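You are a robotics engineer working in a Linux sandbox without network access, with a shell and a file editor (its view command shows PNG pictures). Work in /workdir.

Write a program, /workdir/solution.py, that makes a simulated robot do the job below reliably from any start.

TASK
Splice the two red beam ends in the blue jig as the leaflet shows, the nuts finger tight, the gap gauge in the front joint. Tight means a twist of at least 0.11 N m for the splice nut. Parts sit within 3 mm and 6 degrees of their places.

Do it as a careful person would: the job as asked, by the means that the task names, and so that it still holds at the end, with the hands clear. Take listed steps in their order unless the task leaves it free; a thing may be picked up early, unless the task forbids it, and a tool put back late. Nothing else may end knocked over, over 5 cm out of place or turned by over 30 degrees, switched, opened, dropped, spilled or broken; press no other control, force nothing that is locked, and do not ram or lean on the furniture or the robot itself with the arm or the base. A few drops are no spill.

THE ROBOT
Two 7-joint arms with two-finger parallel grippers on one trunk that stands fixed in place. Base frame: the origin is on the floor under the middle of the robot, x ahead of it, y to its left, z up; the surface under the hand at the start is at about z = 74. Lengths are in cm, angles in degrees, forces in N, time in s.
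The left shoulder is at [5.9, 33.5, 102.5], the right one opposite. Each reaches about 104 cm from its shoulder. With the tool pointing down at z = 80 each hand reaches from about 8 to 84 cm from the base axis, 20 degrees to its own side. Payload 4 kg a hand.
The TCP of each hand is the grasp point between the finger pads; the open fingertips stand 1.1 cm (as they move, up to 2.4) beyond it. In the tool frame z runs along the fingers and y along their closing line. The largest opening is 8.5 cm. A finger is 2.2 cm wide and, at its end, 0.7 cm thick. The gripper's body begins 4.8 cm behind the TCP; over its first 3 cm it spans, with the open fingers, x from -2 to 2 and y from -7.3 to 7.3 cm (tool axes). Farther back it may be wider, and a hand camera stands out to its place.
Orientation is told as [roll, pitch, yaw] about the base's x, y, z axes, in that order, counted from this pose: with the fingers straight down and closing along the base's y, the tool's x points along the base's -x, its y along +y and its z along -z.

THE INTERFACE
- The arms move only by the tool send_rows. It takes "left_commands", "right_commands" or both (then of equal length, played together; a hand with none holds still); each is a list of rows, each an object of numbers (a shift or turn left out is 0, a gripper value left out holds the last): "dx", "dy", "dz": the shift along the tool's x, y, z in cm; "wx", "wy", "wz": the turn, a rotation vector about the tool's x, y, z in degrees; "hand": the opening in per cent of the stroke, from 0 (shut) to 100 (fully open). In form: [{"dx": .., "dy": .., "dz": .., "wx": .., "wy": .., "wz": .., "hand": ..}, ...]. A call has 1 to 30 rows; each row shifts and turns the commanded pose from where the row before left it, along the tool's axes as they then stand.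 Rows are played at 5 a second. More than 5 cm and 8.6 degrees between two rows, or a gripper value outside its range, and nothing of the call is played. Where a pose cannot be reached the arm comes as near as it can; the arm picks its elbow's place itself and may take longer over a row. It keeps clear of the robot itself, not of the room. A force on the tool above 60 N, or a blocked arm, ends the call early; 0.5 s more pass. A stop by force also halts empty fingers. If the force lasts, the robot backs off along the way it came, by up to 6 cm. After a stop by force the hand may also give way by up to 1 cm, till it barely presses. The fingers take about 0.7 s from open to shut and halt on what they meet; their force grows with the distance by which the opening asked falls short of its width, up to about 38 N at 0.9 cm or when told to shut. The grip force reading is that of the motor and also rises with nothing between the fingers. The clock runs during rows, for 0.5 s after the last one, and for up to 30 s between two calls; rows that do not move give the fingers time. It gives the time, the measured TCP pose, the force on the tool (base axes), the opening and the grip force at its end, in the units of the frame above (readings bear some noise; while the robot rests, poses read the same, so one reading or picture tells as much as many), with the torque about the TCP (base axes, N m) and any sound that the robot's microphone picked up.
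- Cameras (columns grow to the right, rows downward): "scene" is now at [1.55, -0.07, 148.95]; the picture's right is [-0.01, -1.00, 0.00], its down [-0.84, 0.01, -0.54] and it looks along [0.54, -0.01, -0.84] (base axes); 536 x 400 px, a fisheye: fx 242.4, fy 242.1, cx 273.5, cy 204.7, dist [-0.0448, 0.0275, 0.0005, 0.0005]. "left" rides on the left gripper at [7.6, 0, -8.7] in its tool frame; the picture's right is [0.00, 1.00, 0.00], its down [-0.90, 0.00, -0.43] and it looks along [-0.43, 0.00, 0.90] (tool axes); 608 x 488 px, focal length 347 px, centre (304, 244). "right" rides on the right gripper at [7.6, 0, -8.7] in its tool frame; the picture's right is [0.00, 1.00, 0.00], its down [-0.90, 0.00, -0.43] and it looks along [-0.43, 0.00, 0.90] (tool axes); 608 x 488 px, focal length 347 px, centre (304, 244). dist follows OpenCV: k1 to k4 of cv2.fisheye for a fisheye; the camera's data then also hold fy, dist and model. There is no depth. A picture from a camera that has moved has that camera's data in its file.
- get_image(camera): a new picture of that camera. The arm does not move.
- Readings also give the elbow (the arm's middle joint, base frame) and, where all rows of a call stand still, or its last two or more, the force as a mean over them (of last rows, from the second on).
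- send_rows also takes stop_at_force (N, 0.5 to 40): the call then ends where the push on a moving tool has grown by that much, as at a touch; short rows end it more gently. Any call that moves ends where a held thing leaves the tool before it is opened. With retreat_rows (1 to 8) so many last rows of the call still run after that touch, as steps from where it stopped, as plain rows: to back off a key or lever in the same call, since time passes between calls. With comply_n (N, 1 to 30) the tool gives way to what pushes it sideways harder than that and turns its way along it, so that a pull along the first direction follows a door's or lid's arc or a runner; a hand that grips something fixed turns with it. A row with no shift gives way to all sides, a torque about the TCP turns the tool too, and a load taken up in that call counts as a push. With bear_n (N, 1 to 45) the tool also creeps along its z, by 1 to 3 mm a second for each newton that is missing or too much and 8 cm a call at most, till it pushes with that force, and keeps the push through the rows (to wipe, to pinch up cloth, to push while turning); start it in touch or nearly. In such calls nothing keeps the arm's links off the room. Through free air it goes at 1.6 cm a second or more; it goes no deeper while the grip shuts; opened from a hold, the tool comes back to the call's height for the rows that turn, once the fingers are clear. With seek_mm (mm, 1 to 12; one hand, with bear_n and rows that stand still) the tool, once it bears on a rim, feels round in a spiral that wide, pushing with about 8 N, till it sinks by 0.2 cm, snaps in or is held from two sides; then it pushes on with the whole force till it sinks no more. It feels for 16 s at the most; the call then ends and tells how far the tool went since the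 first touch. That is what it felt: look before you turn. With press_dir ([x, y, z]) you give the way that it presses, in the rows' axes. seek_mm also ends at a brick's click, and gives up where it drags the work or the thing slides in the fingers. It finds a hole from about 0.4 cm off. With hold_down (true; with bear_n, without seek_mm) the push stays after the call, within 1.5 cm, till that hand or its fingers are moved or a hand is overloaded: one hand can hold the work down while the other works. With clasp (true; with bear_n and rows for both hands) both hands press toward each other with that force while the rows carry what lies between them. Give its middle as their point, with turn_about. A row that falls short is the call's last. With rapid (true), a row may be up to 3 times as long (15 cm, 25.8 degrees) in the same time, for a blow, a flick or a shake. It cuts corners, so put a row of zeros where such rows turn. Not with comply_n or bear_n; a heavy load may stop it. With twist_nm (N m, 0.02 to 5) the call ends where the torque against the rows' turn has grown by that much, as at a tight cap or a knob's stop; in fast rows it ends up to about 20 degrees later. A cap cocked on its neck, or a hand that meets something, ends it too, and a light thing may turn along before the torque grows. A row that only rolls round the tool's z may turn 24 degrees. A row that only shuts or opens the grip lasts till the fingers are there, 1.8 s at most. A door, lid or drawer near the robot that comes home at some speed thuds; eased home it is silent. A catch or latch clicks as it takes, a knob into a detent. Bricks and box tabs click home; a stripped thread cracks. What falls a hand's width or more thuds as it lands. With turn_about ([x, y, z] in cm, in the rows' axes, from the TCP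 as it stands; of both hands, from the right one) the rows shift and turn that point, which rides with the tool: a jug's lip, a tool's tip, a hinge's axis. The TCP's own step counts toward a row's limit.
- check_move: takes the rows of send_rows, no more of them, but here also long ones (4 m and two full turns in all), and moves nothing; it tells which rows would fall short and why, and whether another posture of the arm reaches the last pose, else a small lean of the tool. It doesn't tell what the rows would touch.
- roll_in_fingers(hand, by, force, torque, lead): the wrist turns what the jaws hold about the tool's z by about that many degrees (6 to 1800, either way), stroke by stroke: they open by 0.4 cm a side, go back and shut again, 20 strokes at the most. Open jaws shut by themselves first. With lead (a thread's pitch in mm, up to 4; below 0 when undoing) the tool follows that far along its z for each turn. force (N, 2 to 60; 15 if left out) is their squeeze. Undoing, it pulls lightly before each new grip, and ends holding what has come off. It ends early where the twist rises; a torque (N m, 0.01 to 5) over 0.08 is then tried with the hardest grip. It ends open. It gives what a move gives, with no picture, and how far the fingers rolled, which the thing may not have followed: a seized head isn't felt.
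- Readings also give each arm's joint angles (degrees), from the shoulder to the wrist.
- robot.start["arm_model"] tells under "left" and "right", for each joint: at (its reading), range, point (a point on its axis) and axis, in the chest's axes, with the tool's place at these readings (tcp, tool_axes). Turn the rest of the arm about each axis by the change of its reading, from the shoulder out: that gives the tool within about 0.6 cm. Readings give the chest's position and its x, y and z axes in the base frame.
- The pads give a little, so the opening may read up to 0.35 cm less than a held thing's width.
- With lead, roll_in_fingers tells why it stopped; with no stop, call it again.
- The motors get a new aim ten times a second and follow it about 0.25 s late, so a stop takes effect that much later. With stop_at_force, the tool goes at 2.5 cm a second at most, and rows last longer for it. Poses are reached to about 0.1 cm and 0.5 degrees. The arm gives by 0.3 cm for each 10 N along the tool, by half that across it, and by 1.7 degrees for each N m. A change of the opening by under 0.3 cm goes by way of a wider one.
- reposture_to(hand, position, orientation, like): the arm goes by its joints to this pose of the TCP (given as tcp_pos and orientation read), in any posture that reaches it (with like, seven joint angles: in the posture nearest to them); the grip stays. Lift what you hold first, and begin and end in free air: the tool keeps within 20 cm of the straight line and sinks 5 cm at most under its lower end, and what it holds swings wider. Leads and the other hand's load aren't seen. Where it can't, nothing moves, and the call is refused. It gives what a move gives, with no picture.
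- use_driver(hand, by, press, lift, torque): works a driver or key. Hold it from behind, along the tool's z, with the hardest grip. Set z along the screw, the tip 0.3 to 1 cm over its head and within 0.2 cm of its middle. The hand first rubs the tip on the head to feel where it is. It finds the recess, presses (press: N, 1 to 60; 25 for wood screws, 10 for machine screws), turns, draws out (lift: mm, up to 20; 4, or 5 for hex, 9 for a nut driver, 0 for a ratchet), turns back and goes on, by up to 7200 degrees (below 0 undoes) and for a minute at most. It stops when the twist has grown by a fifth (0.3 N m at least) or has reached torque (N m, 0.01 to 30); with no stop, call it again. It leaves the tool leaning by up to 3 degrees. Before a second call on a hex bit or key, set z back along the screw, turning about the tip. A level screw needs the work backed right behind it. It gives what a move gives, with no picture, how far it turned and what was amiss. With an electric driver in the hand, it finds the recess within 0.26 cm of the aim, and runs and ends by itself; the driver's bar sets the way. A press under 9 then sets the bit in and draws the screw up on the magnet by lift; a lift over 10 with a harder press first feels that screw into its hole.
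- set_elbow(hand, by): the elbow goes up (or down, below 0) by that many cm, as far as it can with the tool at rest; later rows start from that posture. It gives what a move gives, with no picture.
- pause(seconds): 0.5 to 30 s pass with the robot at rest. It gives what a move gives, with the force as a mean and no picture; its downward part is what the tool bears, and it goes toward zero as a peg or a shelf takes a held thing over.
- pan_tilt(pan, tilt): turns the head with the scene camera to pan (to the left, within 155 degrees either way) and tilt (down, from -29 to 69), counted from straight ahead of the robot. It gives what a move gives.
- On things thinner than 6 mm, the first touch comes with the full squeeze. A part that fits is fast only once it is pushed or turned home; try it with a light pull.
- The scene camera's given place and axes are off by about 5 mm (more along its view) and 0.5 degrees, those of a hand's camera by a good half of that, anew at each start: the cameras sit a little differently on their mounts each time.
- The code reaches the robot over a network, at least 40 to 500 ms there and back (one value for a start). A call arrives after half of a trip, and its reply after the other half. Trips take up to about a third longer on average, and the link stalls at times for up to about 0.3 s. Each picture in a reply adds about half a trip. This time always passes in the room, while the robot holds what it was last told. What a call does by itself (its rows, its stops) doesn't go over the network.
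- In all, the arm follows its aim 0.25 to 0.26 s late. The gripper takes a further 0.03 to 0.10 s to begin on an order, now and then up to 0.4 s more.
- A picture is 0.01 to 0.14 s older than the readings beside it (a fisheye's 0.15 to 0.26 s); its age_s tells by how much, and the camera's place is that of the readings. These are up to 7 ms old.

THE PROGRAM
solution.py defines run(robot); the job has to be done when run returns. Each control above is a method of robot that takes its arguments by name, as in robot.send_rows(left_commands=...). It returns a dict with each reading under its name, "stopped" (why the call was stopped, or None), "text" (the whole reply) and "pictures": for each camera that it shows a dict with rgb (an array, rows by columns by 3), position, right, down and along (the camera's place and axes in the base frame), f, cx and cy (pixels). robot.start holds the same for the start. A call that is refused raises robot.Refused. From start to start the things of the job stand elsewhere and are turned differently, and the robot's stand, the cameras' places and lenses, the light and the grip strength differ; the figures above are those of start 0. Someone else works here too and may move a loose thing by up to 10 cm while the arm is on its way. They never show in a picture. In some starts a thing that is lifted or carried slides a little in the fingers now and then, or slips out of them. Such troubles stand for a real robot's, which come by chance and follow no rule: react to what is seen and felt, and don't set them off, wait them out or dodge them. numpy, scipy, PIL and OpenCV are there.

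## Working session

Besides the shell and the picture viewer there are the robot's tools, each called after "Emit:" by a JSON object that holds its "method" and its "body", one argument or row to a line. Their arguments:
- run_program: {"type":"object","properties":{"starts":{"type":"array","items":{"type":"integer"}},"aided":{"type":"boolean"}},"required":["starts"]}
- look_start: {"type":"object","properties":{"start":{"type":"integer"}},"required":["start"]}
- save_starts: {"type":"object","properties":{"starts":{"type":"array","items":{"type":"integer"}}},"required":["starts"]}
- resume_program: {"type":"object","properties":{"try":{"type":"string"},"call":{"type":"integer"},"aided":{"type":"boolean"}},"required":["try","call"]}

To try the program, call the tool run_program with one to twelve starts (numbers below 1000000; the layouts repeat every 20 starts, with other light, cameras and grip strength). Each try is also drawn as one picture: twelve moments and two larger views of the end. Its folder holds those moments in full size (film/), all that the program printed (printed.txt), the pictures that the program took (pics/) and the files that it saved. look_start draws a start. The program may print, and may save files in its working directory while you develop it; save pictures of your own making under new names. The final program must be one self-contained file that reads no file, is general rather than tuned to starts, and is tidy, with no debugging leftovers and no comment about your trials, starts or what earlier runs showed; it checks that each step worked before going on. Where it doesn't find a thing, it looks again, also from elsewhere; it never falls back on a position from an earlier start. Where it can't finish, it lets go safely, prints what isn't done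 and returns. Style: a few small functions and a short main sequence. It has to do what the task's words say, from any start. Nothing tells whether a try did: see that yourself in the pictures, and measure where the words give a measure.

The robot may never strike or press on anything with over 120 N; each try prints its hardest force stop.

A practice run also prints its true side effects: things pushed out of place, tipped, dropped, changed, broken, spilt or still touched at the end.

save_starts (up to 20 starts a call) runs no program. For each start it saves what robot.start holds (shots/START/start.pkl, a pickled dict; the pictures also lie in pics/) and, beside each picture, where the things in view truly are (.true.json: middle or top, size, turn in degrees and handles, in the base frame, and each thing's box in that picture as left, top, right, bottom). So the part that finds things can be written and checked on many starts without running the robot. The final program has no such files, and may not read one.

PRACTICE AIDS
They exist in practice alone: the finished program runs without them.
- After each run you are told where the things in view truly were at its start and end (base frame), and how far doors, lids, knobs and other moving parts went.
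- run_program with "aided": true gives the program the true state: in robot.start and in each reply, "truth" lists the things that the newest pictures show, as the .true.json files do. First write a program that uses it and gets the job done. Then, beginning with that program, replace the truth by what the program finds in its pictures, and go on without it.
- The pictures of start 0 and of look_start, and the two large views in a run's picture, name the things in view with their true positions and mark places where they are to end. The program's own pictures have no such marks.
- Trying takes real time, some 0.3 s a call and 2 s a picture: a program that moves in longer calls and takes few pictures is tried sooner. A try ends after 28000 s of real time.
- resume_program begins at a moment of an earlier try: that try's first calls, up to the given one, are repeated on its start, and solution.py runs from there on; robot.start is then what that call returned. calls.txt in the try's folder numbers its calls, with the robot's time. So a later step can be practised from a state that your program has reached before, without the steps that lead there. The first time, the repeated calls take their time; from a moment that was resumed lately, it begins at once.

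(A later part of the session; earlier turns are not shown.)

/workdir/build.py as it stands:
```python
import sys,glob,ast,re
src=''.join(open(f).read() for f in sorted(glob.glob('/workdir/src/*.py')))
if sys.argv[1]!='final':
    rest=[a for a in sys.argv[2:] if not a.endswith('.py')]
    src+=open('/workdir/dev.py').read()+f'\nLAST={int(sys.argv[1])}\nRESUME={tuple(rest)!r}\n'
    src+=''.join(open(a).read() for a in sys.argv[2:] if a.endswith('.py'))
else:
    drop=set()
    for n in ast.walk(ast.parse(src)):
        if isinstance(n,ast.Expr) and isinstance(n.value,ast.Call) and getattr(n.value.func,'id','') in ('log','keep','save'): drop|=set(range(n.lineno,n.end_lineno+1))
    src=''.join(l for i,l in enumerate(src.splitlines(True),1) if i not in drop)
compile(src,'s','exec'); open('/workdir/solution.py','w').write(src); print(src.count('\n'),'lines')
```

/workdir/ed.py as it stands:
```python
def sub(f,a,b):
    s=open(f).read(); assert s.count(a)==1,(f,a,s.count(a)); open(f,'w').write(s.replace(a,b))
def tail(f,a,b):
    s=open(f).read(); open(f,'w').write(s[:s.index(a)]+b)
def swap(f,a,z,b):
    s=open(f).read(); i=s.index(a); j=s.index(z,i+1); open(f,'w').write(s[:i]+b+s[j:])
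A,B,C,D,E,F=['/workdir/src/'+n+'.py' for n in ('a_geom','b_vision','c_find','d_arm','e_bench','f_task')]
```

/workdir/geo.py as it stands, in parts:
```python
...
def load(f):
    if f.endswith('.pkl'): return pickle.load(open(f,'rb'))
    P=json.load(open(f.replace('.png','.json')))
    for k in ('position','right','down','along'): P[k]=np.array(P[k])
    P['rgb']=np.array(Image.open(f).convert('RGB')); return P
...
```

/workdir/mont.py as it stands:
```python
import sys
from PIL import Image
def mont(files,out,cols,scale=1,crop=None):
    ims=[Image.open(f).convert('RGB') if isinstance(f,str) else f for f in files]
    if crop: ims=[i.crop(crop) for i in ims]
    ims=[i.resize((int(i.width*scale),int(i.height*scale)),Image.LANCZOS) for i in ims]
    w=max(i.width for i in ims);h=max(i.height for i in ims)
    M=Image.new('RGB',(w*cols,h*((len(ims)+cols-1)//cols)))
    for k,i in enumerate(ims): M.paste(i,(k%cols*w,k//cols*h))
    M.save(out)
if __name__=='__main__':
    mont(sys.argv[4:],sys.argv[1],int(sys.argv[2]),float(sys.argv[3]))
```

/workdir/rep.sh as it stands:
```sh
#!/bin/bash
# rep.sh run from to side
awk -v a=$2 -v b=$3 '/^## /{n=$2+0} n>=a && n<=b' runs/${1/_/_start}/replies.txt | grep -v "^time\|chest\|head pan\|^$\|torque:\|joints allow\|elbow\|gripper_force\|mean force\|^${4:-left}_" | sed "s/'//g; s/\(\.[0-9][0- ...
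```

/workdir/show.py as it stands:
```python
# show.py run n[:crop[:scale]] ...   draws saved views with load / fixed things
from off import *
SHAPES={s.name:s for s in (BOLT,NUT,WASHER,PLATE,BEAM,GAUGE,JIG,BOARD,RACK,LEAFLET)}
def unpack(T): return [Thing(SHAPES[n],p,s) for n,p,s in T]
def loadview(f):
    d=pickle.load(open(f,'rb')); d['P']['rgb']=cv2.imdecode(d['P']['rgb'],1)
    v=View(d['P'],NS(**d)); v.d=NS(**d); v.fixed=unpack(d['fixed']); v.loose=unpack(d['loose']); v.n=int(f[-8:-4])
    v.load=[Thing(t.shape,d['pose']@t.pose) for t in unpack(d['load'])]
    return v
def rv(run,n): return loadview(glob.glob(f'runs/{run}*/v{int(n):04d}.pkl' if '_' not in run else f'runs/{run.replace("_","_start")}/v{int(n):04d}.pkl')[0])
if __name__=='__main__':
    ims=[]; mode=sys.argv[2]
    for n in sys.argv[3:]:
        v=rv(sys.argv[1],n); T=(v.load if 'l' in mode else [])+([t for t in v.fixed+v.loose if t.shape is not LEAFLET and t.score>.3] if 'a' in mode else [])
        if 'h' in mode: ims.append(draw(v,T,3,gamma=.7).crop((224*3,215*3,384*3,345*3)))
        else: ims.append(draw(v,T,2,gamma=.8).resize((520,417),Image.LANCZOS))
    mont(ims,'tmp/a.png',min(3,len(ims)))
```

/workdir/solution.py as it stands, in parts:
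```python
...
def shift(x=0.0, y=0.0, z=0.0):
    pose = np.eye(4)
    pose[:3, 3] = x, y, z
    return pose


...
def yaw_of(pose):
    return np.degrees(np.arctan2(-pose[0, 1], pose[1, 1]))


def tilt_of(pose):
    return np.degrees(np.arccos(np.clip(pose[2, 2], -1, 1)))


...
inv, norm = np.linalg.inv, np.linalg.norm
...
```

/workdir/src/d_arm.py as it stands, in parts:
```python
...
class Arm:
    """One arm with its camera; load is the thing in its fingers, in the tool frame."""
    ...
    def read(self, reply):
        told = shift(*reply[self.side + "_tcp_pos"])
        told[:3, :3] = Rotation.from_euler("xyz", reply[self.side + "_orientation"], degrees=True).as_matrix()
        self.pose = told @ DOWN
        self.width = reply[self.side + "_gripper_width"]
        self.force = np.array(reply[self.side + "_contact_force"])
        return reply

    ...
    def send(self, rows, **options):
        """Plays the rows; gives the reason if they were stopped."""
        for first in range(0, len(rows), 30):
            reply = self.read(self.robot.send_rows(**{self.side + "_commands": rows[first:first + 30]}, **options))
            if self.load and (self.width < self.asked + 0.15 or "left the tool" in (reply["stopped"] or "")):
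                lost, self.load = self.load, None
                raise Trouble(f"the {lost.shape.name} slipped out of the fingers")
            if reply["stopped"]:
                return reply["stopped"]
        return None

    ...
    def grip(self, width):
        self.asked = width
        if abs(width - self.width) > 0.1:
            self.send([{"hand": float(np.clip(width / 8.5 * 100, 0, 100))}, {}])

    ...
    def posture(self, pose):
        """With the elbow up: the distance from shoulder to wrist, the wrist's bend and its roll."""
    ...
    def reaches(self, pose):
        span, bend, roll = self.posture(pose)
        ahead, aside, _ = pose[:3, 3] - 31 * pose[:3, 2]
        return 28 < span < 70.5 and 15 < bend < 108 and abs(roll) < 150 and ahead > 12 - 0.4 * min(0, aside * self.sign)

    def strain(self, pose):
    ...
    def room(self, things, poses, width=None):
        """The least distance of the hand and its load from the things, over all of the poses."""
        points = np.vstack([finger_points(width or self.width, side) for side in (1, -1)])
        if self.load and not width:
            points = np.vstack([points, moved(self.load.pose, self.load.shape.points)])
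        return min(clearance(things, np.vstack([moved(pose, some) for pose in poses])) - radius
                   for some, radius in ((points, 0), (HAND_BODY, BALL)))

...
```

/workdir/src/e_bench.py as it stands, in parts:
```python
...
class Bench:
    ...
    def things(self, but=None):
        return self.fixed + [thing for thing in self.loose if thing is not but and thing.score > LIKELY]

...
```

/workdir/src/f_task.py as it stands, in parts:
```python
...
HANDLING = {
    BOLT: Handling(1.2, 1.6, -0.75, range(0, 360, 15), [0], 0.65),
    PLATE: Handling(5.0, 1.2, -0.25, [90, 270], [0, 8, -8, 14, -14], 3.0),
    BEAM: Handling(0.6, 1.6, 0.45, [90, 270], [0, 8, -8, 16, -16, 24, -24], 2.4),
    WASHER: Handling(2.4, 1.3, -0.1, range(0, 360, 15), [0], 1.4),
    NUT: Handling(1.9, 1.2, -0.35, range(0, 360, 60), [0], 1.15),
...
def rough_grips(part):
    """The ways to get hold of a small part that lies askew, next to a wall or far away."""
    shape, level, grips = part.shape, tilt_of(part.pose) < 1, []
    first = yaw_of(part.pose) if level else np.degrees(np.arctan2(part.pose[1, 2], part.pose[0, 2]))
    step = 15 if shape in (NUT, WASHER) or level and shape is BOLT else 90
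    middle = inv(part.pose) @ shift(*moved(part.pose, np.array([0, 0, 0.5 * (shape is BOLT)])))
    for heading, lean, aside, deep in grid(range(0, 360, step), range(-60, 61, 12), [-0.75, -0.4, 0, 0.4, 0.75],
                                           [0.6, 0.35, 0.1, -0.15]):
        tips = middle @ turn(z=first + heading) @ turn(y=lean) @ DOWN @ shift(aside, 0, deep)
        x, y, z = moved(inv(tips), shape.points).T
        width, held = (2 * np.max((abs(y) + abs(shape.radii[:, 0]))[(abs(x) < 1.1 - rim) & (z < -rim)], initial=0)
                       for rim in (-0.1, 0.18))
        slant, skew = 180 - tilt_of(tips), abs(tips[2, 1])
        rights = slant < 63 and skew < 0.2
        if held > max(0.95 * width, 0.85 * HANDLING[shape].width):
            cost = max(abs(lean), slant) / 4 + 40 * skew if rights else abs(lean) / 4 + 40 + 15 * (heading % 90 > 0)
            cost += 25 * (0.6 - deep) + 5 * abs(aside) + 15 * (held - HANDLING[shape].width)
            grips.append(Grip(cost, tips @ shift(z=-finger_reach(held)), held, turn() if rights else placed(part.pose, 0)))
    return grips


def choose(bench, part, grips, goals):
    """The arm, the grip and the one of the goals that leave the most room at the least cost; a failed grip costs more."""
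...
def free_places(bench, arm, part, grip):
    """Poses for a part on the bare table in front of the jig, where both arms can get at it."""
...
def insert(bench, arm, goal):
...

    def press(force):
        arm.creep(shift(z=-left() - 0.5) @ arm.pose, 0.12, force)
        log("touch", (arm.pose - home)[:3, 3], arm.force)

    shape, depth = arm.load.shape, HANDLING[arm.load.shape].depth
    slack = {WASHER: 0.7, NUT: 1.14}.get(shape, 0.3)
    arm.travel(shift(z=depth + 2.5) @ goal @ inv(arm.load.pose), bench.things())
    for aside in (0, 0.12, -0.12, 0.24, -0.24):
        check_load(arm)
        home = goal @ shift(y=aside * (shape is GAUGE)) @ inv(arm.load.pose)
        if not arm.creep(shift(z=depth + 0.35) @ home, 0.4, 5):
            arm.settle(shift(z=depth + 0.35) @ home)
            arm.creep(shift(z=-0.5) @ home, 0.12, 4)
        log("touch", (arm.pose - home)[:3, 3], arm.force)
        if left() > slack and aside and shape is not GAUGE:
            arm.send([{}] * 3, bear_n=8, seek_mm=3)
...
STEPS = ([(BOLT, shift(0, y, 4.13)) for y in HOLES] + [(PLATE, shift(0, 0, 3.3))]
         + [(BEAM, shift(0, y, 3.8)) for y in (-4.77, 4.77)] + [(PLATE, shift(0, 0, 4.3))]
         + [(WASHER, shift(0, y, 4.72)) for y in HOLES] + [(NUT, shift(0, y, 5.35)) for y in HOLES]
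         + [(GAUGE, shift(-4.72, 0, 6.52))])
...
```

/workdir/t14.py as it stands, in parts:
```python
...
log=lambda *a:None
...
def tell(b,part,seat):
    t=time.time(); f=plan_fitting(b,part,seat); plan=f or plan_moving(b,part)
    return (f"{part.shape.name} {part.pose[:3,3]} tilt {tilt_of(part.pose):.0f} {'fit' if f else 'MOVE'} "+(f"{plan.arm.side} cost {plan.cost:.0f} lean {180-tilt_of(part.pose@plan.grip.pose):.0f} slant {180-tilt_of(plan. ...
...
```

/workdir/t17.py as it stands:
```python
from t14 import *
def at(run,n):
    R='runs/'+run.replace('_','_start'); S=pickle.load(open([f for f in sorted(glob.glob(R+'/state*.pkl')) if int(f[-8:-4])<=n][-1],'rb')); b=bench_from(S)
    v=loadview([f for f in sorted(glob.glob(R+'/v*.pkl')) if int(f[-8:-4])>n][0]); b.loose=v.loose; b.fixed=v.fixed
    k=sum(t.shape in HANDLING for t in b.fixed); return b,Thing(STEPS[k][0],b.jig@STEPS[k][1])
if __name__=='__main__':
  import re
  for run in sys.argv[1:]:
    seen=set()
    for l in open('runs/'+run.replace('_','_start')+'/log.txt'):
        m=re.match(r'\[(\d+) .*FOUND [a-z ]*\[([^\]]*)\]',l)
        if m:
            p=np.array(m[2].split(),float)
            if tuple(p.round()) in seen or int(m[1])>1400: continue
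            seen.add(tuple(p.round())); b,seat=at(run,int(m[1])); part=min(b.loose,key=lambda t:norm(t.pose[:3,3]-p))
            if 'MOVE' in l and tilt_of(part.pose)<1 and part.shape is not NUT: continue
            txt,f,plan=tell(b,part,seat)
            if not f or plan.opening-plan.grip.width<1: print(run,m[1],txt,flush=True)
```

```bash
cd /workdir && for r in runs/015_*; do echo $r; awk '/FOUND gap/{p=1} p' $r/log.txt | grep -v "truth-believed\|last look\|down \|gripped" | cut -c1-130 | head -24; done 2>&1 | head -150
```

```text
runs/015_start20
[738 2070s] FOUND gap gauge [ 43.96 -11.63  75.4 ] -64.52 0.00 0.61 fit ('right', -39, 0, 0, 1.7, 2.9)
[741 2073s] TROUBLE the gap gauge is no longer there [ 43.86 -11.7   82.59]
[751 2090s] === STATE 16 cpu 114 wall 3457
[760 2105s] FOUND gap gauge [ 41.03 -19.98  75.4 ] -60.49 0.00 0.60 fit ('right', -39, 0, 0, 1.7, 2.9)
[774 2128s] in hand 1.67 kept [-0.    0.05 -0.  ] 0.35 slid [ 0.01 -0.01  0.3 ] [ 0. -4.  1.] 0.41
[777 2136s] touch [ 0.03 -0.02  0.24] [ 0.2 -1.2  1.7]
[779 2140s] touch [0.06 0.06 0.24] [0.1 0.2 0.7]
[788 2152s] placed gap gauge [ 0.05  0.12 -0.02] [-1. -0. -1.] 0.61
[788 2152s] === STATE 17 cpu 115 wall 3542
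[791 2158s] END
runs/015_start21
[830 2150s] FOUND gap gauge [ 37.84 -10.74  75.4 ] -153.56 0.00 0.58 fit ('right', -39, 0, 0, 1.7, 2.9)
[846 2180s] in hand 1.69 kept [0.03 0.03 0.  ] 0.48 slid [0.03 0.03 0.  ] [-0.  0. -0.] 0.48
[850 2190s] touch [ 0.02 -0.02  0.01] [1.1 0.6 0.8]
[859 2201s] placed gap gauge [ 0.02 -0.03  0.02] [-1.  0.  0.] 0.62
[859 2201s] === STATE 17 cpu 140 wall 3806
[862 2207s] END
runs/015_start23
[884 2272s] FOUND gap gauge [40.5   0.11 75.4 ] 177.83 0.00 0.60 fit ('left', -39, 0, 0, 1.7, 2.9)
[897 2291s] in hand 1.66 kept [ 0.   -0.06  0.  ] 0.47 slid [ 0.   -0.06  0.  ] [0. 0. 2.] 0.47
[901 2301s] touch [0.04 0.01 0.01] [1.4 0.2 1.5]
[910 2311s] placed gap gauge [-0.   -0.01 -0.06] [-0.  0.  2.] 0.59
[910 2311s] === STATE 17 cpu 189 wall 3783
[913 2317s] END
runs/015_start24
[768 2062s] FOUND gap gauge [50.58  6.77 75.4 ] -175.43 0.00 0.59 fit ('left', -39, 0, 0, 1.7, 2.9)
[771 2065s] TROUBLE the gap gauge is no longer there [50.63  6.85 82.51]
[781 2080s] === STATE 16 cpu 114 wall 3589
[790 2095s] FOUND gap gauge [59.58  9.13 75.4 ] -1.91 0.00 0.62 fit ('left', -39, 0, 0, 1.7, 2.9)
[803 2117s] in hand 1.65 kept [-0.   -0.08  0.  ] 0.37 slid [-0.02 -0.01  0.1 ] [ 0. -4.  0.] 0.42
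[810 2128s] touch [0.08 0.05 1.05] [ 1.9 -0.8 -0.5]
[813 2130s] in hand 1.65 kept [ 0.02 -0.03  0.  ] 0.31 slid [-0.    0.12  0.09] [ 0.  4. -5.] 0.34
[818 2138s] touch [0.09 0.   1.33] [0.1 0.7 1.5]
[821 2141s] in hand 1.65 kept [0.01 0.01 0.  ] 0.38 slid [0.01 0.01 0.  ] [ 0. -0. -2.] 0.38
[826 2149s] touch [0.09 0.14 1.24] [1.4 0.1 1. ]
[829 2151s] in hand 1.65 kept [-0.01  0.    0.  ] 0.39 slid [-0.01  0.    0.  ] [-0. -0.  0.] 0.39
[833 2158s] touch [0.09 0.07 1.24] [2.  0.2 0.8]
[836 2160s] in hand 1.65 kept [0.01 0.03 0.  ] 0.37 slid [0.01 0.03 0.  ] [-0.  0. -0.] 0.37
[843 2170s] touch [ 0.04 -0.    1.24] [ 0.7 -0.4  0.9]
[844 2172s] TROUBLE the gap gauge does not go into its place [ 45.15 -10.04  85.26]
[847 2176s] in hand 1.65 kept [0.02 0.06 0.  ] 0.40 slid [0.02 0.06 0.  ] [ 0. -0. -4.] 0.40
[872 2217s] placed gap gauge [-0.05 -0.13 -0.64] [ 1. -8. -0.] 0.02
[872 2217s] === STATE 16 cpu 116 wall 3785
[881 2230s] FOUND gap gauge [36.58 -1.02 75.4 ] -60.46 0.00 0.59 fit ('right', -39, 0, 0, 1.7, 2.9)
[894 2250s] in hand 1.70 kept [0.04 0.01 0.  ] 0.48 slid [0.04 0.01 0.  ] [ 0. -0.  1.] 0.48
[897 2257s] touch [-0.04 -0.08  1.11] [ 1.8 -0.3  0.7]
[900 2259s] in hand 1.70 kept [0.   0.02 0.  ] 0.45 slid [0.   0.02 0.  ] [ 0.  0. -1.] 0.45
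[907 2272s] touch [-0.03  0.03  0.02] [0.9 1.3 1.1]
[916 2283s] placed gap gauge [-0.03  0.14  0.  ] [-1. -0.  0.] 0.60
runs/015_start27
[718 1824s] FOUND gap gauge [48.99 -9.03 75.4 ] -165.26 0.00 0.63 fit ('right', -39, 0, 0, 1.7, 2.9)
[734 1853s] in hand 1.75 kept [ 0.02 -0.09  0.  ] 0.39 slid [ 0.01 -0.01  0.1 ] [-0.  0. -0.] 0.52
[738 1862s] touch [-0.02  0.04 -0.09] [0.7 0.1 1.5]
[747 1873s] placed gap gauge [-0.    0.12  0.05] [-0.  0.  0.] 0.62
[747 1873s] === STATE 17 cpu 40 wall 3354
[750 1879s] END
runs/015_start28
runs/015_start32
[1012 2684s] FOUND gap gauge [48.46  1.46 75.4 ] -128.17 0.00 0.59 fit ('right', -39, 0, 0, 1.7, 2.9)
[1027 2713s] in hand 1.67 kept [-0.    0.03  0.  ] 0.40 slid [-0.    0.03  0.  ] [ 0.  0. -1.] 0.40
[1031 2723s] touch [0.02 0.05 0.  ] [0.1 0.1 1.4]
[1040 2734s] placed gap gauge [-0.02  0.13  0.03] [-1.  0. -1.] 0.63
[1040 2734s] === STATE 17 cpu 289 wall 4257
[1043 2742s] END
runs/015_start33
[1332 3163s] FOUND gap gauge [35.67  3.57 75.4 ] -144.02 0.00 0.60 fit ('right', -39, 0, 0, 1.7, 2.9)
[1345 3190s] in hand 1.66 kept [-0.02 -0.09  0.  ] 0.43 slid [-0.02 -0.02  0.09] [ 0. -4.  1.] 0.43
[1349 3198s] touch [-0.05  0.04  1.24] [-0.7  0.6  0.4]
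[1352 3200s] in hand 1.66 kept [0.07 0.13 0.  ] 0.36 slid [0.02 0.06 0.09] [-0. -4. -3.] 0.35
[1357 3210s] touch [ 0.05 -0.02  1.11] [0.8 0.  1. ]
[1360 3213s] in hand 1.66 kept [-0.04 -0.03  0.  ] 0.40 slid [ 0.01 -0.07 -0.1 ] [-0.  0.  3.] 0.38
[1366 3223s] touch [ 0.01 -0.02  1.13] [ 1.  -0.2  1. ]
[1369 3225s] in hand 1.66 kept [-0.   -0.02  0.  ] 0.38 slid [-0.01 -0.04  0.09] [ 0. -4.  1.] 0.33
[1376 3237s] touch [0.   0.04 1.13] [0.4 0.1 0.7]
[1379 3239s] in hand 1.66 kept [0.   0.01 0.  ] 0.42 slid [0.   0.01 0.  ] [-0.  0. -0.] 0.42
[1385 3249s] touch [-0.03 -0.04  1.12] [-0.3  0.   1.1]
[1386 3250s] TROUBLE the gap gauge does not go into its place [45.21  4.86 85.36]
[1389 3254s] in hand 1.66 kept [ 0.06 -0.03  0.  ] 0.45 slid [-0.03 -0.02  0.1 ] [ 0. -0.  1.] 0.47
[1412 3290s] placed gap gauge [0.21 0.06 0.12] [-1. -3. -0.] 0.03
[1412 3290s] === STATE 16 cpu 240 wall 4957
[1421 3304s] FOUND gap gauge [36.57 -1.05 75.4 ] -133.40 0.00 0.59 fit ('right', -39, 0, 0, 1.7, 2.9)
[1433 3330s] in hand 1.70 kept [-0.01 -0.01 -0.  ] 0.39 slid [-0.01 -0.01 -0.  ] [0. 0. 0.] 0.39
[1437 3340s] touch [-0.03 -0.02  0.01] [1.  0.6 1.3]
[1446 3352s] placed gap gauge [ 0.01  0.02 -0.03] [-1. -0.  0.] 0.60
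[1446 3352s] === STATE 17 cpu 240 wall 5026
[1449 3359s] END
runs/015_start34
[881 2218s] FOUND gap gauge [ 42.66 -16.68  75.4 ] -118.87 0.00 0.61 fit ('right', -39, 0, 0, 1.7, 2.9)
[892 2239s] in hand 1.71 kept [ 0.01  0.03 -0.  ] 0.39 slid [ 0.03 -0.03  0.09] [ 0. -4.  1.] 0.41
[898 2251s] touch [ 0.07  0.02 -0.01] [1.7 0.5 1.6]
[907 2262s] placed gap gauge [ 0.01  0.07 -0.02] [-1. -0. -1.] 0.63
[907 2262s] === STATE 17 cpu 110 wall 3631
[910 2269s] END
runs/015_start36
runs/015_start37
[842 2147s] FOUND gap gauge [ 35.06 -15.72  75.4 ] -57.85 0.00 0.63 fit ('right', -39, 0, 0, 1.7, 2.9)
[854 2165s] in hand 1.69 kept [ 0.02 -0.01  0.  ] 0.39 slid [ 0.03  0.01 -0.2 ] [-0.  0. -1.] 0.45
[857 2173s] touch [ 0.   -0.02  0.03] [-0.2  0.3  0.5]
[866 2183s] placed gap gauge [ 0.02 -0.05  0.01] [-1. -0.  0.] 0.59
[866 2183s] === STATE 17 cpu 151 wall 3717
[869 2189s] END
runs/015_start39
[726 2119s] FOUND gap gauge [ 46.82 -16.27  75.4 ] -116.00 0.00 0.62 fit ('right', -39, 0, 0, 1.7, 2.9)
[741 2147s] in hand 1.69 kept [ 0.02 -0.03  0.  ] 0.41 slid [-0.04 -0.01  0.1 ] [0. 0. 2.] 0.44
[745 2156s] touch [0.02 0.02 1.18] [ 0.2 -0.2  0.5]
[748 2159s] in hand 1.69 kept [0.   0.01 0.  ] 0.36 slid [0.   0.01 0.  ] [ 0.  0. -0.] 0.36
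[751 2166s] touch [-0.01  0.03  1.09] [ 0.2 -0.7  1.3]
[754 2169s] in hand 1.69 kept [-0.01  0.02  0.  ] 0.41 slid [-0.01  0.02  0.  ] [-0. -0. -1.] 0.41
[758 2180s] touch [0.   0.01 0.01] [ 0.2 -1.3  0.1]
[767 2193s] placed gap gauge [-0.01  0.08 -0.  ] [-1. -0.  1.] 0.58
[767 2193s] === STATE 17 cpu 32 wall 3584
[770 2201s] END
```

```bash
cd /workdir && grep -H "TROUBLE.*slipped" runs/*/log.txt | sed 's/runs\///; s/log.txt://; s/TROUBLE the//; s/slipped out of the fingers//' | cut -c1-120; cat t14.py; export OMP_NUM_THREADS=1 OPENBLAS_NUM_THREADS=1; timeout 500 python t17.py 015_28 015_33
```

```text
011_start17/[613 1035s]  washer  [50.1  -4.63 87.63]
011_start17/[799 1677s]  nut  [54.83 -2.48 85.22]
011_start4/[151 224s]  bolt  [ 36.38 -22.87  82.54]
015_start21/[453 744s]  washer  [55.11 -2.53 81.96]
015_start21/[492 806s]  washer  [54.87 -7.66 84.91]
015_start21/[628 1086s]  washer  [41.52  0.89 80.06]
015_start27/[457 707s]  washer  [59.95 -2.55 81.27]
015_start32/[523 969s]  washer  [51.58  8.02 77.06]
015_start32/[814 1749s]  nut  [58.63 -4.21 86.  ]
015_start34/[510 858s]  washer  [ 59.98 -26.35  77.7 ]
015_start34/[542 911s]  washer  [ 55.77 -19.17  85.12]
015_start34/[620 1037s]  washer  [60.12 -2.38 81.25]
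from show import *
import lay
cv2.setNumThreads(1)
log=lambda *a:None
def bench_from(S):
    b=Bench(NS(start={**pickle.load(open('shots/0/start.pkl','rb')),**S['start']})); b.jig=S['jig']; b.fixed=unpack(S['fixed']); b.loose=unpack(S['loose']); b.arm=b.arms[S['arm']]
    for a,d in zip(b.arms,S['arms']): a.__dict__.update(d)
    return b
def tell(b,part,seat):
    t=time.time(); f=plan_fitting(b,part,seat); plan=f or plan_moving(b,part)
    return (f"{part.shape.name} {part.pose[:3,3]} tilt {tilt_of(part.pose):.0f} {'fit' if f else 'MOVE'} "+(f"{plan.arm.side} cost {plan.cost:.0f} lean {180-tilt_of(part.pose@plan.grip.pose):.0f} slant {180-tilt_of(plan.grip.pose):.0f} yaw {yaw_of(part.pose@plan.grip.pose):.0f} w {plan.grip.width:.1f}/{plan.opening:.1f} at {inv(plan.grip.pose)[:3,3]} rest {tilt_of(plan.goal):.0f}" if plan else 'NONE')+f' {time.time()-t:.0f}s'),f,plan
if __name__=='__main__':
  for r in (0,4,17):
    R=f'runs/011_start{r}'; S=pickle.load(open(max(glob.glob(R+'/state*.pkl'),key=lambda f:int(f.split('state')[1][:-4])),'rb')); b=bench_from(S)
    v=loadview(sorted(glob.glob(R+'/v*.pkl'))[-1]); b.loose=v.loose
    for p in b.loose:
        if p.shape is NUT and p.score>.3: print(r,'%.2f'%p.score,tell(b,p,Thing(NUT,b.jig@STEPS[15][1]))[0])
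015_28 183 bolt [39.03 -4.82 74.83] tilt 96 MOVE right cost -0 lean 0 slant 96 yaw -178 w 1.1/2.7 at [ 0.5  -0.    1.77] rest 96 8s
015_28 254 bolt [ 31.52 -29.59  74.84] tilt 97 MOVE left cost 2 lean 0 slant 97 yaw -6 w 1.1/2.7 at [-0.5  -0.    1.77] rest 97 3s
015_33 217 bolt [60.69  1.1  74.75] tilt 97 MOVE right cost 4 lean 0 slant 97 yaw 1 w 1.1/2.7 at [0.5  0.   2.01] rest 97 7s
015_33 248 bolt [36.44 14.09 74.72] tilt 98 MOVE right cost 3 lean 0 slant 98 yaw -29 w 1.1/2.7 at [0.5  0.   2.01] rest 98 7s
015_33 1263 nut [ 41.38 -35.61  74.97] tilt 35 MOVE right cost -14 lean 24 slant 11 yaw 88 w 2.2/3.4 at [ 0.   -0.    2.31] rest 0 27s
```

```bash
cd /workdir && grep -H "FOUND bolt.*MOVE" runs/01[135]*/log.txt | cut -c1-170; cat > t18.py <<'E'
from t17 import *
for run,n,p in (('015_28',183,[39.03,-4.82,74.83]),('015_28',254,[31.52,-29.59,74.84]),('015_33',217,[60.69,1.1,74.75]),('015_33',248,[36.44,14.09,74.72])):
    b,seat=at(run,n); part=min(b.loose,key=lambda t:norm(t.pose[:3,3]-p))
    G=[g for g in rough_grips(part) if tilt_of(g.rest)<1]
    print(run,n,len(G),sorted((round(g.cost),round(180-tilt_of(g.pose))) for g in G)[:6], part.pose[:3,2])
    plan=choose(b,part,G,lambda arm,grip: free_places(b,arm,part,grip))
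    if plan:
        way=[shift(z=0.2)@part.pose@plan.grip.pose]
        print('  ',plan.arm.side,plan.cost,plan.grip.cost,180-tilt_of(way[0]),180-tilt_of(plan.grip.pose),inv(plan.grip.pose)[:3,3],plan.opening,plan.arm.room(b.things(but=part),way,plan.grip.width))
E
export OMP_NUM_THREADS=1 OPENBLAS_NUM_THREADS=1; python t18.py
```

```text
runs/011_start17/log.txt:[166 270s] FOUND bolt [ 76.11 -19.03  75.88] 29.91 0.00 0.47 MOVE ('right', -25, 12, 12)
runs/011_start17/log.txt:[227 383s] FOUND bolt [44.93  6.56 74.83] 82.17 96.73 0.39 MOVE ('left', 9, 36, 61)
runs/011_start2/log.txt:[104 160s] FOUND bolt [ 49.53 -39.01  75.88] 50.60 0.00 0.46 MOVE ('right', -28, 0, 0)
runs/011_start4/log.txt:[235 344s] FOUND bolt [ 38.68 -16.73  74.79] 83.67 96.64 0.37 MOVE ('left', 14, 36, 61)
runs/015_start23/log.txt:[229 358s] FOUND bolt [65.04 -5.64 74.84] -80.87 96.91 0.36 MOVE ('right', 0, 0, 97, 1.1, 2.7)
runs/015_start23/log.txt:[260 416s] FOUND bolt [41.53  8.01 74.8 ] -135.46 97.33 0.34 MOVE ('right', -9, 48, 49, 1.1, 2.7)
runs/015_start24/log.txt:[212 359s] FOUND bolt [ 38.65 -16.73  74.78] 72.34 96.00 0.39 MOVE ('left', -17, 48, 48, 1.1, 2.7)
runs/015_start28/log.txt:[183 302s] FOUND bolt [39.03 -4.82 74.83] 87.21 96.43 0.37 MOVE ('right', -20, 48, 48, 1.1, 2.7)
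runs/015_start28/log.txt:[254 425s] FOUND bolt [ 31.52 -29.59  74.84] 78.70 96.64 0.40 MOVE ('left', -17, 60, 37, 1.1, 2.7)
runs/015_start28/log.txt:[283 485s] FOUND bolt [ 31.53 -29.6   74.84] 74.03 96.62 0.41 MOVE ('left', -18, 60, 37, 1.1, 2.7)
runs/015_start32/log.txt:[138 225s] FOUND bolt [ 56.7  -41.72  75.88] 12.06 0.00 0.49 MOVE ('right', -45, 0, 0, 1.1, 2.7)
runs/015_start32/log.txt:[205 357s] FOUND bolt [74.96 -9.17 75.88] 36.75 0.00 0.42 MOVE ('right', -42, 12, 12, 1.1, 2.7)
runs/015_start32/log.txt:[267 477s] FOUND bolt [82.03  0.77 75.88] 55.21 0.00 0.51 MOVE ('left', -39, 24, 24, 1.1, 2.7)
runs/015_start33/log.txt:[217 370s] FOUND bolt [60.69  1.1  74.75] -83.23 97.22 0.43 MOVE ('right', 4, 0, 97, 1.1, 2.7)
runs/015_start33/log.txt:[248 434s] FOUND bolt [36.44 14.09 74.72] -112.42 98.04 0.39 MOVE ('right', -3, 36, 62, 1.1, 2.7)
runs/015_start33/log.txt:[286 508s] FOUND bolt [36.42 14.04 74.77] -112.70 97.55 0.39 MOVE ('right', -8, 36, 62, 1.1, 2.7)
runs/015_start33/log.txt:[333 598s] FOUND bolt [36.44 14.03 74.77] -106.61 97.08 0.40 MOVE ('right', -8, 36, 61, 1.1, 2.7)
runs/015_start33/log.txt:[424 755s] FOUND bolt [36.43 14.06 74.77] -114.37 97.14 0.40 MOVE ('right', -4, 36, 61, 1.1, 2.7)
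runs/015_start33/log.txt:[461 828s] FOUND bolt [36.43 14.04 74.77] -107.36 97.80 0.38 MOVE ('right', -8, 36, 62, 1.1, 2.7)
runs/015_start33/log.txt:[500 903s] FOUND bolt [36.44 14.04 74.84] -111.66 97.32 0.40 MOVE ('right', -9, 36, 61, 1.1, 2.7)
runs/015_start33/log.txt:[591 1050s] FOUND bolt [36.43 14.09 74.77] -116.41 97.18 0.39 MOVE ('right', -3, 36, 61, 1.1, 2.7)
runs/015_start33/log.txt:[642 1154s] FOUND bolt [36.44 14.07 74.77] -117.34 97.59 0.39 MOVE ('right', -6, 36, 62, 1.1, 2.7)
runs/015_start33/log.txt:[678 1224s] FOUND bolt [36.42 14.04 74.77] -107.30 97.60 0.38 MOVE ('right', -8, 36, 62, 1.1, 2.7)
runs/015_start33/log.txt:[779 1395s] FOUND bolt [36.44 14.08 74.71] -113.40 96.72 0.42 MOVE ('right', -10, 48, 49, 1.1, 2.7)
runs/015_start34/log.txt:[175 270s] FOUND bolt [ 72.07 -12.3   75.88] -10.62 0.00 0.42 MOVE ('right', -43, 0, 0, 1.1, 2.7)
runs/015_start34/log.txt:[245 396s] FOUND bolt [75.29 -7.76 75.88] 50.32 0.00 0.42 MOVE ('right', -42, 12, 12, 1.1, 2.7)
runs/015_start36/log.txt:[105 178s] FOUND bolt [ 45.72 -37.22  75.88] 26.09 0.00 0.46 MOVE ('right', -45, 0, 0, 1.1, 2.7)
runs/015_start36/log.txt:[214 396s] FOUND bolt [71.3  -1.19 76.83] -7.91 0.00 0.43 MOVE ('left', -42, 12, 12, 1.1, 2.7)
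runs/015_start37/log.txt:[176 278s] FOUND bolt [ 76.18 -18.95  75.88] 31.55 0.00 0.50 MOVE ('right', -42, 12, 12, 1.1, 2.7)
runs/015_start37/log.txt:[237 389s] FOUND bolt [44.98  6.68 74.75] 88.08 96.47 0.38 MOVE ('left', -19, 48, 48, 1.1, 2.7)
015_28 183 98 [(11, 48), (11, 48), (13, 36), (13, 36), (13, 48), (13, 48)] [-0.99 -0.03 -0.11]
   right 5.725768114345264 34.25838001124586 36.0 60.42577989392073 [-0.83  0.    2.82] 2.693462335851045 0.2146437530607983
015_28 254 98 [(11, 49), (11, 49), (13, 37), (13, 37), (13, 49), (13, 49)] [-0.99  0.1  -0.12]
015_33 217 96 [(11, 49), (11, 49), (13, 37), (13, 37), (13, 49), (13, 49)] [ 0.99  0.02 -0.13]
015_33 248 96 [(11, 50), (11, 50), (13, 38), (13, 38), (13, 50), (13, 50)] [ 0.86 -0.49 -0.14]
```

```bash
cd /workdir && cat > t18.py <<'E'
from t17 import *
for run,n,p in (('015_28',183,[39.03,-4.82,74.83]),('015_33',248,[36.44,14.09,74.72]),('015_24',212,[38.65,-16.7,74.72])):
    b,seat=at(run,n); part=min(b.loose,key=lambda t:norm(t.pose[:3,3]-p))
    G=sorted([g for g in rough_grips(part) if tilt_of(g.rest)<1],key=lambda g:g.cost)
    T=b.things(but=part)
    for g in G[:4]:
      for arm in b.arms:
        way = [shift(z=0.2) @ part.pose @ g.pose @ shift(z=-back) for back in (0, 1, 2.5, 5)]
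        print(run,arm.side,round(g.cost),round(180-tilt_of(way[0])),[(arm.reaches(w),np.round(arm.posture(w)),(w[:3,3]-31*w[:3,2]).round()) for w in (way[0],way[-1])],round(arm.room(T,way,2.7),2))
E
export OMP_NUM_THREADS=1 OPENBLAS_NUM_THREADS=1; python t18.py | sed 's/np.True_/T/g; s/np.False_/F/g; s/array//g'; ./rep.sh 015_28 255 262 right 420
```

```text
015_28 left 11 48 [(F, ([40., 47., 16.]), ([14., -6., 97.])), (F, ([40., 49., 20.]), ([ 10.,  -6., 100.]))] -0.21
015_28 right 11 48 [(T, ([30., 51., 10.]), ([14., -6., 97.])), (F, ([28., 49.,  5.]), ([ 10.,  -6., 100.]))] -0.21
015_28 left 11 48 [(F, ([  40.,   47., -164.]), ([14., -6., 97.])), (F, ([  40.,   49., -160.]), ([ 10.,  -6., 100.]))] -0.21
015_28 right 11 48 [(F, ([  30.,   51., -170.]), ([14., -6., 97.])), (F, ([  28.,   49., -175.]), ([ 10.,  -6., 100.]))] -0.21
015_28 left 13 48 [(T, ([40., 47., 16.]), ([14., -6., 97.])), (F, ([40., 48., 21.]), ([ 11.,  -6., 101.]))] 0.09
015_28 right 13 48 [(T, ([30., 51.,  9.]), ([14., -6., 97.])), (F, ([28., 49.,  4.]), ([ 11.,  -6., 101.]))] 0.09
015_28 left 13 48 [(F, ([40., 47., 15.]), ([14., -6., 97.])), (F, ([39., 49., 20.]), ([ 10.,  -6., 100.]))] -0.51
015_28 right 13 48 [(T, ([30., 51., 10.]), ([14., -6., 97.])), (F, ([28., 49.,  6.]), ([ 10.,  -6., 100.]))] -0.51
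015_33 left 11 48 [(F, ([ 61.,  93., 179.]), ([58.,  2., 97.])), (F, ([ 65., 103., 178.]), ([ 61.,   0., 100.]))] -0.76
015_33 right 11 48 [(T, ([  63.,   79., -137.]), ([58.,  2., 97.])), (T, ([  65.,   85., -134.]), ([ 61.,   0., 100.]))] -0.76
015_33 left 11 48 [(T, ([61., 93., -1.]), ([58.,  2., 97.])), (T, ([ 65., 103.,  -2.]), ([ 61.,   0., 100.]))] -1.51
015_33 right 11 48 [(T, ([63., 79., 43.]), ([58.,  2., 97.])), (T, ([65., 85., 46.]), ([ 61.,   0., 100.]))] -1.51
015_33 left 13 48 [(F, ([ 62.,  93., 179.]), ([58.,  2., 97.])), (F, ([ 65., 103., 178.]), ([ 62.,  -0., 100.]))] -1.01
015_33 right 13 48 [(T, ([  64.,   79., -137.]), ([58.,  2., 97.])), (T, ([  65.,   85., -134.]), ([ 62.,  -0., 100.]))] -1.01
015_33 left 13 48 [(F, ([ 61.,  93., 179.]), ([58.,  2., 97.])), (F, ([ 64., 103., 178.]), ([ 61.,   0., 100.]))] -0.5
015_33 right 13 48 [(T, ([  63.,   79., -136.]), ([58.,  2., 97.])), (T, ([  65.,   85., -134.]), ([ 61.,   0., 100.]))] -0.5
015_24 left 10 48 [(F, ([  50.,   49., -143.]), ([ 14., -16.,  97.])), (F, ([  50.,   52., -141.]), ([ 10., -16., 100.]))] -0.26
015_24 right 10 48 [(F, ([  20.,   67., -144.]), ([ 14., -16.,  97.])), (F, ([  18.,   60., -144.]), ([ 10., -16., 100.]))] -0.26
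015_24 left 10 48 [(F, ([50., 49., 37.]), ([ 14., -16.,  97.])), (F, ([50., 52., 39.]), ([ 10., -16., 100.]))] -0.26
015_24 right 10 48 [(F, ([20., 67., 36.]), ([ 14., -16.,  97.])), (F, ([18., 60., 36.]), ([ 10., -16., 100.]))] -0.26
015_24 left 12 48 [(F, ([  50.,   49., -144.]), ([ 14., -16.,  97.])), (F, ([  50.,   52., -141.]), ([ 10., -16., 100.]))] -0.56
015_24 right 12 48 [(F, ([  20.,   67., -143.]), ([ 14., -16.,  97.])), (F, ([  18.,   60., -143.]), ([ 10., -16., 100.]))] -0.56
015_24 left 12 48 [(F, ([50., 49., 36.]), ([ 14., -16.,  97.])), (F, ([50., 52., 39.]), ([ 10., -16., 100.]))] -0.56
015_24 right 12 48 [(F, ([20., 67., 37.]), ([ 14., -16.,  97.])), (F, ([18., 60., 37.]), ([ 10., -16., 100.]))] -0.56

255 send_rows {commands: (12, )} tcp_pos: [42.01, 52.0, 101.99] orientation: [0.2, 0.1, 90.1] contact_force: [0.0, -0.1, 0.3] gripper_width: 8.51 joint angles: [-27.6, 15.2, 0.5, 93.6, -0.2, 71.4, 118.0] 
256 reposture_to {hand: right, position: [42.0, -52.0, 102.0], orientation: [0, 0, -90.0], like: [-27, 15, 0, 97, 0, 68, 117]} tcp_pos: [41.99, 52.01, 102.0] orientation: [0.2, 0.1, 90.1] contact_force: [-0.2, 0.4, 0.5] gripper_width: 8.51 joint angles: [-27.6, 15.2, 0.5, 93.6, -0.2, 71.4, 118.0] 
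257 send_rows {commands: (23, )} tcp_pos: [26.26, -26.13, 79.8] orientation: [-5.1, 57.3, 168.4] contact_force: [0.5, 0.4, -0.8] gripper_width: 8.51 joint angles: [94.5, 63.5, -2.1, 78.7, 70.1, 66.2, -134.6] left hand out of reach, approached as far as the arm can: row 22 (row 22: the arm would meet the other arm; short by 3.2 cm and 4.0 degrees) 
258 send_rows {commands: (1, {})} tcp_pos: [26.28, -26.14, 79.88] orientation: [-5.0, 57.3, 168.4] contact_force: [0.0, 1.1, -0.1] gripper_width: 8.51 joint angles: [94.5, 63.3, -2.1, 78.9, 70.2, 66.0, -134.7] 
259 get_image {camera: left} 
260 send_rows {commands: (2, {hand: 31.68})} tcp_pos: [26.26, -26.13, 79.84] orientation: [-5.0, 57.7, 168.4] contact_force: [0.3, -0.2, -0.3] gripper_width: 2.67 joint angles: [94.7, 63.6, -1.9, 78.8, 70.3, 66.3, -135.0] 
261 send_rows {commands: (12, ), stop_at_force: 5} tcp_pos: [26.34, -26.21, 79.77] orientation: [-5.0, 57.7, 168.5] contact_force: [-0.4, 0.1, 0.1] gripper_width: 2.67 joint angles: [94.6, 63.7, -1.9, 78.6, 70.3, 66.3, -134.9] left hand out of reach, approached as far as the arm can: row 1 (row 1: the arm would meet the other arm; short by 0.4 cm and 0.0 degrees) 
262 send_rows {commands: (2, {hand: 43.17})} tcp_pos: [26.29, -26.19, 79.73] orientation: [-5.0, 57.7, 168.4] contact_force: [-0.9, 0.1, 0.1] gripper_width: 3.7 joint angles: [94.7, 63.7, -1.9, 78.6, 70.3, 66.2, -135.0] 
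```

```bash
cd /workdir && python - <<'E'
from ed import *
sub(D,'''        ahead, aside, _ = pose[:3, 3] - 31 * pose[:3, 2]
        return 28 < span < 70.5 and 15 < bend < 108 and abs(roll) < 150 and ahead > 12 - 0.4 * min(0, aside * self.sign)
''','''        before_trunk = pose[0, 3] - 31 * pose[0, 2] > 8
        return 28 < span < 70.5 and 15 < bend < 108 and abs(roll) < 150 and before_trunk
''')
sub(F,'abs(lean) / 4 + 40 + 15','abs(lean) / 4 + 55 + 15')
sub(F,'for aside in (0, 0.12, -0.12, 0.24, -0.24):','for aside in (0, 0.08, -0.08, 0.16, -0.16, 0.24, -0.24):')
E
cat > t18.py <<'E'
from t17 import *
for run,n,p in (('015_28',183,[39.03,-4.82,74.83]),('015_28',254,[31.52,-29.59,74.84]),('015_33',217,[60.69,1.1,74.75]),('015_33',248,[36.44,14.09,74.72]),('015_24',212,[38.65,-16.7,74.72]),('015_23',229,[65,-5.6,74.72]),('015_37',237,[45,6.7,74.72])):
    b,seat=at(run,n); part=min(b.loose,key=lambda t:norm(t.pose[:3,3]-p))
    for k in range(4):
        txt,f,plan=tell(b,part,seat); print(run,k,txt,flush=True)
        if f or not plan: break
        part.pose=plan.goal; b.arm=plan.arm
E
cat off.py | head -20; export OMP_NUM_THREADS=1 OPENBLAS_NUM_THREADS=1; python t18.py
```

```text
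import glob,pickle,time,sys
for f in sorted(f[4:-3] for f in glob.glob('src/*.py')):
    try: exec(open(f'src/{f}.py').read())
    except FileNotFoundError: pass
from mont import *
from types import SimpleNamespace as NS
np.set_printoptions(suppress=True,precision=2,linewidth=200)
def data(s,verbose=False):
    d=pickle.load(open(glob.glob(f'runs/00[67]_start{s}/data.pkl')[0],'rb')); M={}
    for side in ('left','right'):
        V=[View(P,NS(bias=np.eye(4),mount=np.eye(4),pose=P['tool'],width=8.5)) for P in d['D'] if P['side']==side and (P['tag']=='cal' or P['tag']=='survey' and norm(P['tool'][:2,3]-d['J'][:2])<24)]
        t=time.time();M[side],jig=fit_mount(V,shift(*d['J']))
        if verbose: print(s,side,M[side][:3,3],rotvec(M[side]),jig.pose[:3,3],'%.2f %.2f'%(yaw_of(jig.pose),jig.score),'%.1fs'%(time.time()-t))
    d['jig']=jig; d['V']=[]
    for P in d['D'][1:]:
        v=View(P,NS(bias=np.eye(4),mount=M[P['side']],pose=P['tool'],width=8.5)); v.tag=P['tag']; v.side=P['side']; d['V'].append(v)
    return d
def draw(v,things,sc=3,crop=None,mask=False,gamma=1):
    im=cv2.resize((255*(v.rgb/255)**gamma).astype('uint8'),None,fx=sc,fy=sc,interpolation=cv2.INTER_CUBIC)
    if mask: cv2.drawContours(im,[c*sc for c in cv2.findContours(v.free.astype('uint8'),cv2.RETR_LIST,cv2.CHAIN_APPROX_SIMPLE)[0]],-1,(255,0,255),1)
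015_28 0 bolt [39.03 -4.82 74.83] tilt 96 MOVE right cost -20 lean 48 slant 48 yaw 2 w 1.1/2.7 at [0.38 0.   2.41] rest 0 8s
015_28 1 bolt [36.49 -0.01 75.88] tilt 0 fit right cost -43 lean 0 slant 0 yaw 135 w 1.2/2.8 at [-0.    0.    1.68] rest 0 0s
015_28 0 bolt [ 31.52 -29.59  74.84] tilt 97 MOVE left cost 17 lean 0 slant 97 yaw -6 w 1.1/2.7 at [-0.5  -0.    1.77] rest 97 5s
015_28 1 bolt [36.49 -0.01 74.81] tilt 97 MOVE right cost -17 lean 48 slant 49 yaw 84 w 1.1/2.7 at [0.37 0.   2.41] rest 0 7s
015_28 2 bolt [36.49  2.99 75.88] tilt 0 fit right cost -44 lean 0 slant 0 yaw -30 w 1.2/2.8 at [-0.   -0.    1.68] rest 0 0s
015_33 0 bolt [60.69  1.1  74.75] tilt 97 MOVE right cost 19 lean 0 slant 97 yaw 1 w 1.1/2.7 at [0.5  0.   2.01] rest 97 7s
015_33 1 bolt [36.5  13.99 74.8 ] tilt 97 MOVE right cost -12 lean 36 slant 61 yaw 76 w 1.1/2.7 at [-0.04 -0.    2.57] rest 0 6s
015_33 2 bolt [36.5  13.99 75.88] tilt 0 fit right cost -43 lean 0 slant 0 yaw -30 w 1.2/2.8 at [-0.   -0.    1.68] rest 0 0s
015_33 0 bolt [36.44 14.09 74.72] tilt 98 MOVE right cost 18 lean 0 slant 98 yaw -29 w 1.1/2.7 at [0.5  0.   2.01] rest 98 8s
015_33 1 bolt [36.5  13.99 74.79] tilt 98 MOVE right cost -11 lean 36 slant 62 yaw 76 w 1.1/2.7 at [-0.04  0.    2.56] rest 0 6s
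015_33 2 bolt [36.5  13.99 75.88] tilt 0 fit right cost -44 lean 0 slant 0 yaw -30 w 1.2/2.8 at [-0.   -0.    1.68] rest 0 0s
015_24 0 bolt [ 38.65 -16.73  74.78] tilt 96 MOVE left cost -17 lean 48 slant 48 yaw -2 w 1.1/2.7 at [ 0.38 -0.    2.41] rest 0 6s
015_24 1 bolt [36.51 -1.01 75.88] tilt 0 fit left cost -44 lean 0 slant 0 yaw 30 w 1.2/2.8 at [-0.   -0.    1.68] rest 0 0s
015_23 0 bolt [65.04 -5.64 74.84] tilt 97 MOVE right cost 15 lean 0 slant 97 yaw 178 w 1.1/2.7 at [-0.5  -0.    1.77] rest 97 7s
015_23 1 bolt [41.5   7.98 74.81] tilt 97 MOVE right cost -9 lean 36 slant 61 yaw -77 w 1.1/2.7 at [-0.04  0.    2.32] rest 0 7s
015_23 2 bolt [41.5   7.98 75.88] tilt 0 fit right cost -43 lean 0 slant 0 yaw 135 w 1.2/2.8 at [-0.    0.    1.68] rest 0 0s
015_37 0 bolt [44.98  6.68 74.75] tilt 96 MOVE right cost -20 lean 48 slant 48 yaw 2 w 1.1/2.7 at [ 0.38 -0.    2.41] rest 0 10s
015_37 1 bolt [41.5  -0.02 75.88] tilt 0 fit right cost -43 lean 0 slant 0 yaw 135 w 1.2/2.8 at [-0.    0.    1.68] rest 0 0s
```

```bash
cd /workdir && tail -2 runs/014_start14/log.txt; grep "STATE 8 " runs/01[45]*/log.txt | cut -c1-90; cat > inject.py <<'E'

STEPS[8:16]=[]
_follow=Arm.follow
def follow(arm,poses,**o):
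    if not hasattr(G,'rng'):
        G.rng=np.random.default_rng(int(abs(arm.robot.start['left_tcp_pos'][0]*1000+arm.robot.start['left_contact_force'][0]*77)))
        G.drops=set(G.rng.choice([4,5,6,7,8],3,replace=False))
    k=sum(t.shape in HANDLING for t in G.b.fixed); by=[f.name for f in traceback.extract_stack()[-3:-1]]
    if arm.load and k in G.drops and by==['insert','travel'] and arm.load.shape is STEPS[k][0]:
        G.drops.remove(k); n=G.rng.integers(1,len(poses)+1); _follow(arm,poses[:n])
        log('INJECT',arm.load.shape.name,n,len(poses),(inv(G.b.jig)@arm.pose@arm.load.pose)[:3,3],yaw_of(inv(G.b.jig)@arm.pose@arm.load.pose))
        arm.read(arm.robot.send_rows(**{arm.side+'_commands':[{'hand':(arm.width+.5)/8.5*100},{},{},{'hand':0},{}]}))
        arm.send([{}])
        poses=poses[n-1:]
    return _follow(arm,poses,**o)
Arm.follow=follow
_save=save
def save(b):
    _save(b)
    if G.n>1000: raise StopIteration
E
python build.py 99 inject.py
```

```text
[131 235s]    truth-believed [-0.02 -0.03 -0.03] yaw 2.12 tilt 0
[131 235s] === STATE 1 cpu 24 wall 248
runs/015_start20/log.txt:[376 645s] === STATE 8 cpu 34 wall 754
runs/015_start21/log.txt:[384 630s] === STATE 8 cpu 28 wall 721
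runs/015_start23/log.txt:[472 790s] === STATE 8 cpu 53 wall 937
runs/015_start24/log.txt:[422 735s] === STATE 8 cpu 51 wall 873
runs/015_start27/log.txt:[389 601s] === STATE 8 cpu 33 wall 718
runs/015_start32/log.txt:[469 844s] === STATE 8 cpu 72 wall 977
runs/015_start32/log.txt:[500 930s] === STATE 8 cpu 108 wall 1090
runs/015_start32/log.txt:[541 994s] === STATE 8 cpu 109 wall 1152
runs/015_start33/log.txt:[979 1780s] === STATE 8 cpu 185 wall 1970
runs/015_start34/log.txt:[446 756s] === STATE 8 cpu 57 wall 875
runs/015_start37/log.txt:[427 712s] === STATE 8 cpu 65 wall 869
runs/015_start39/log.txt:[411 799s] === STATE 8 cpu 25 wall 847
1310 lines
```

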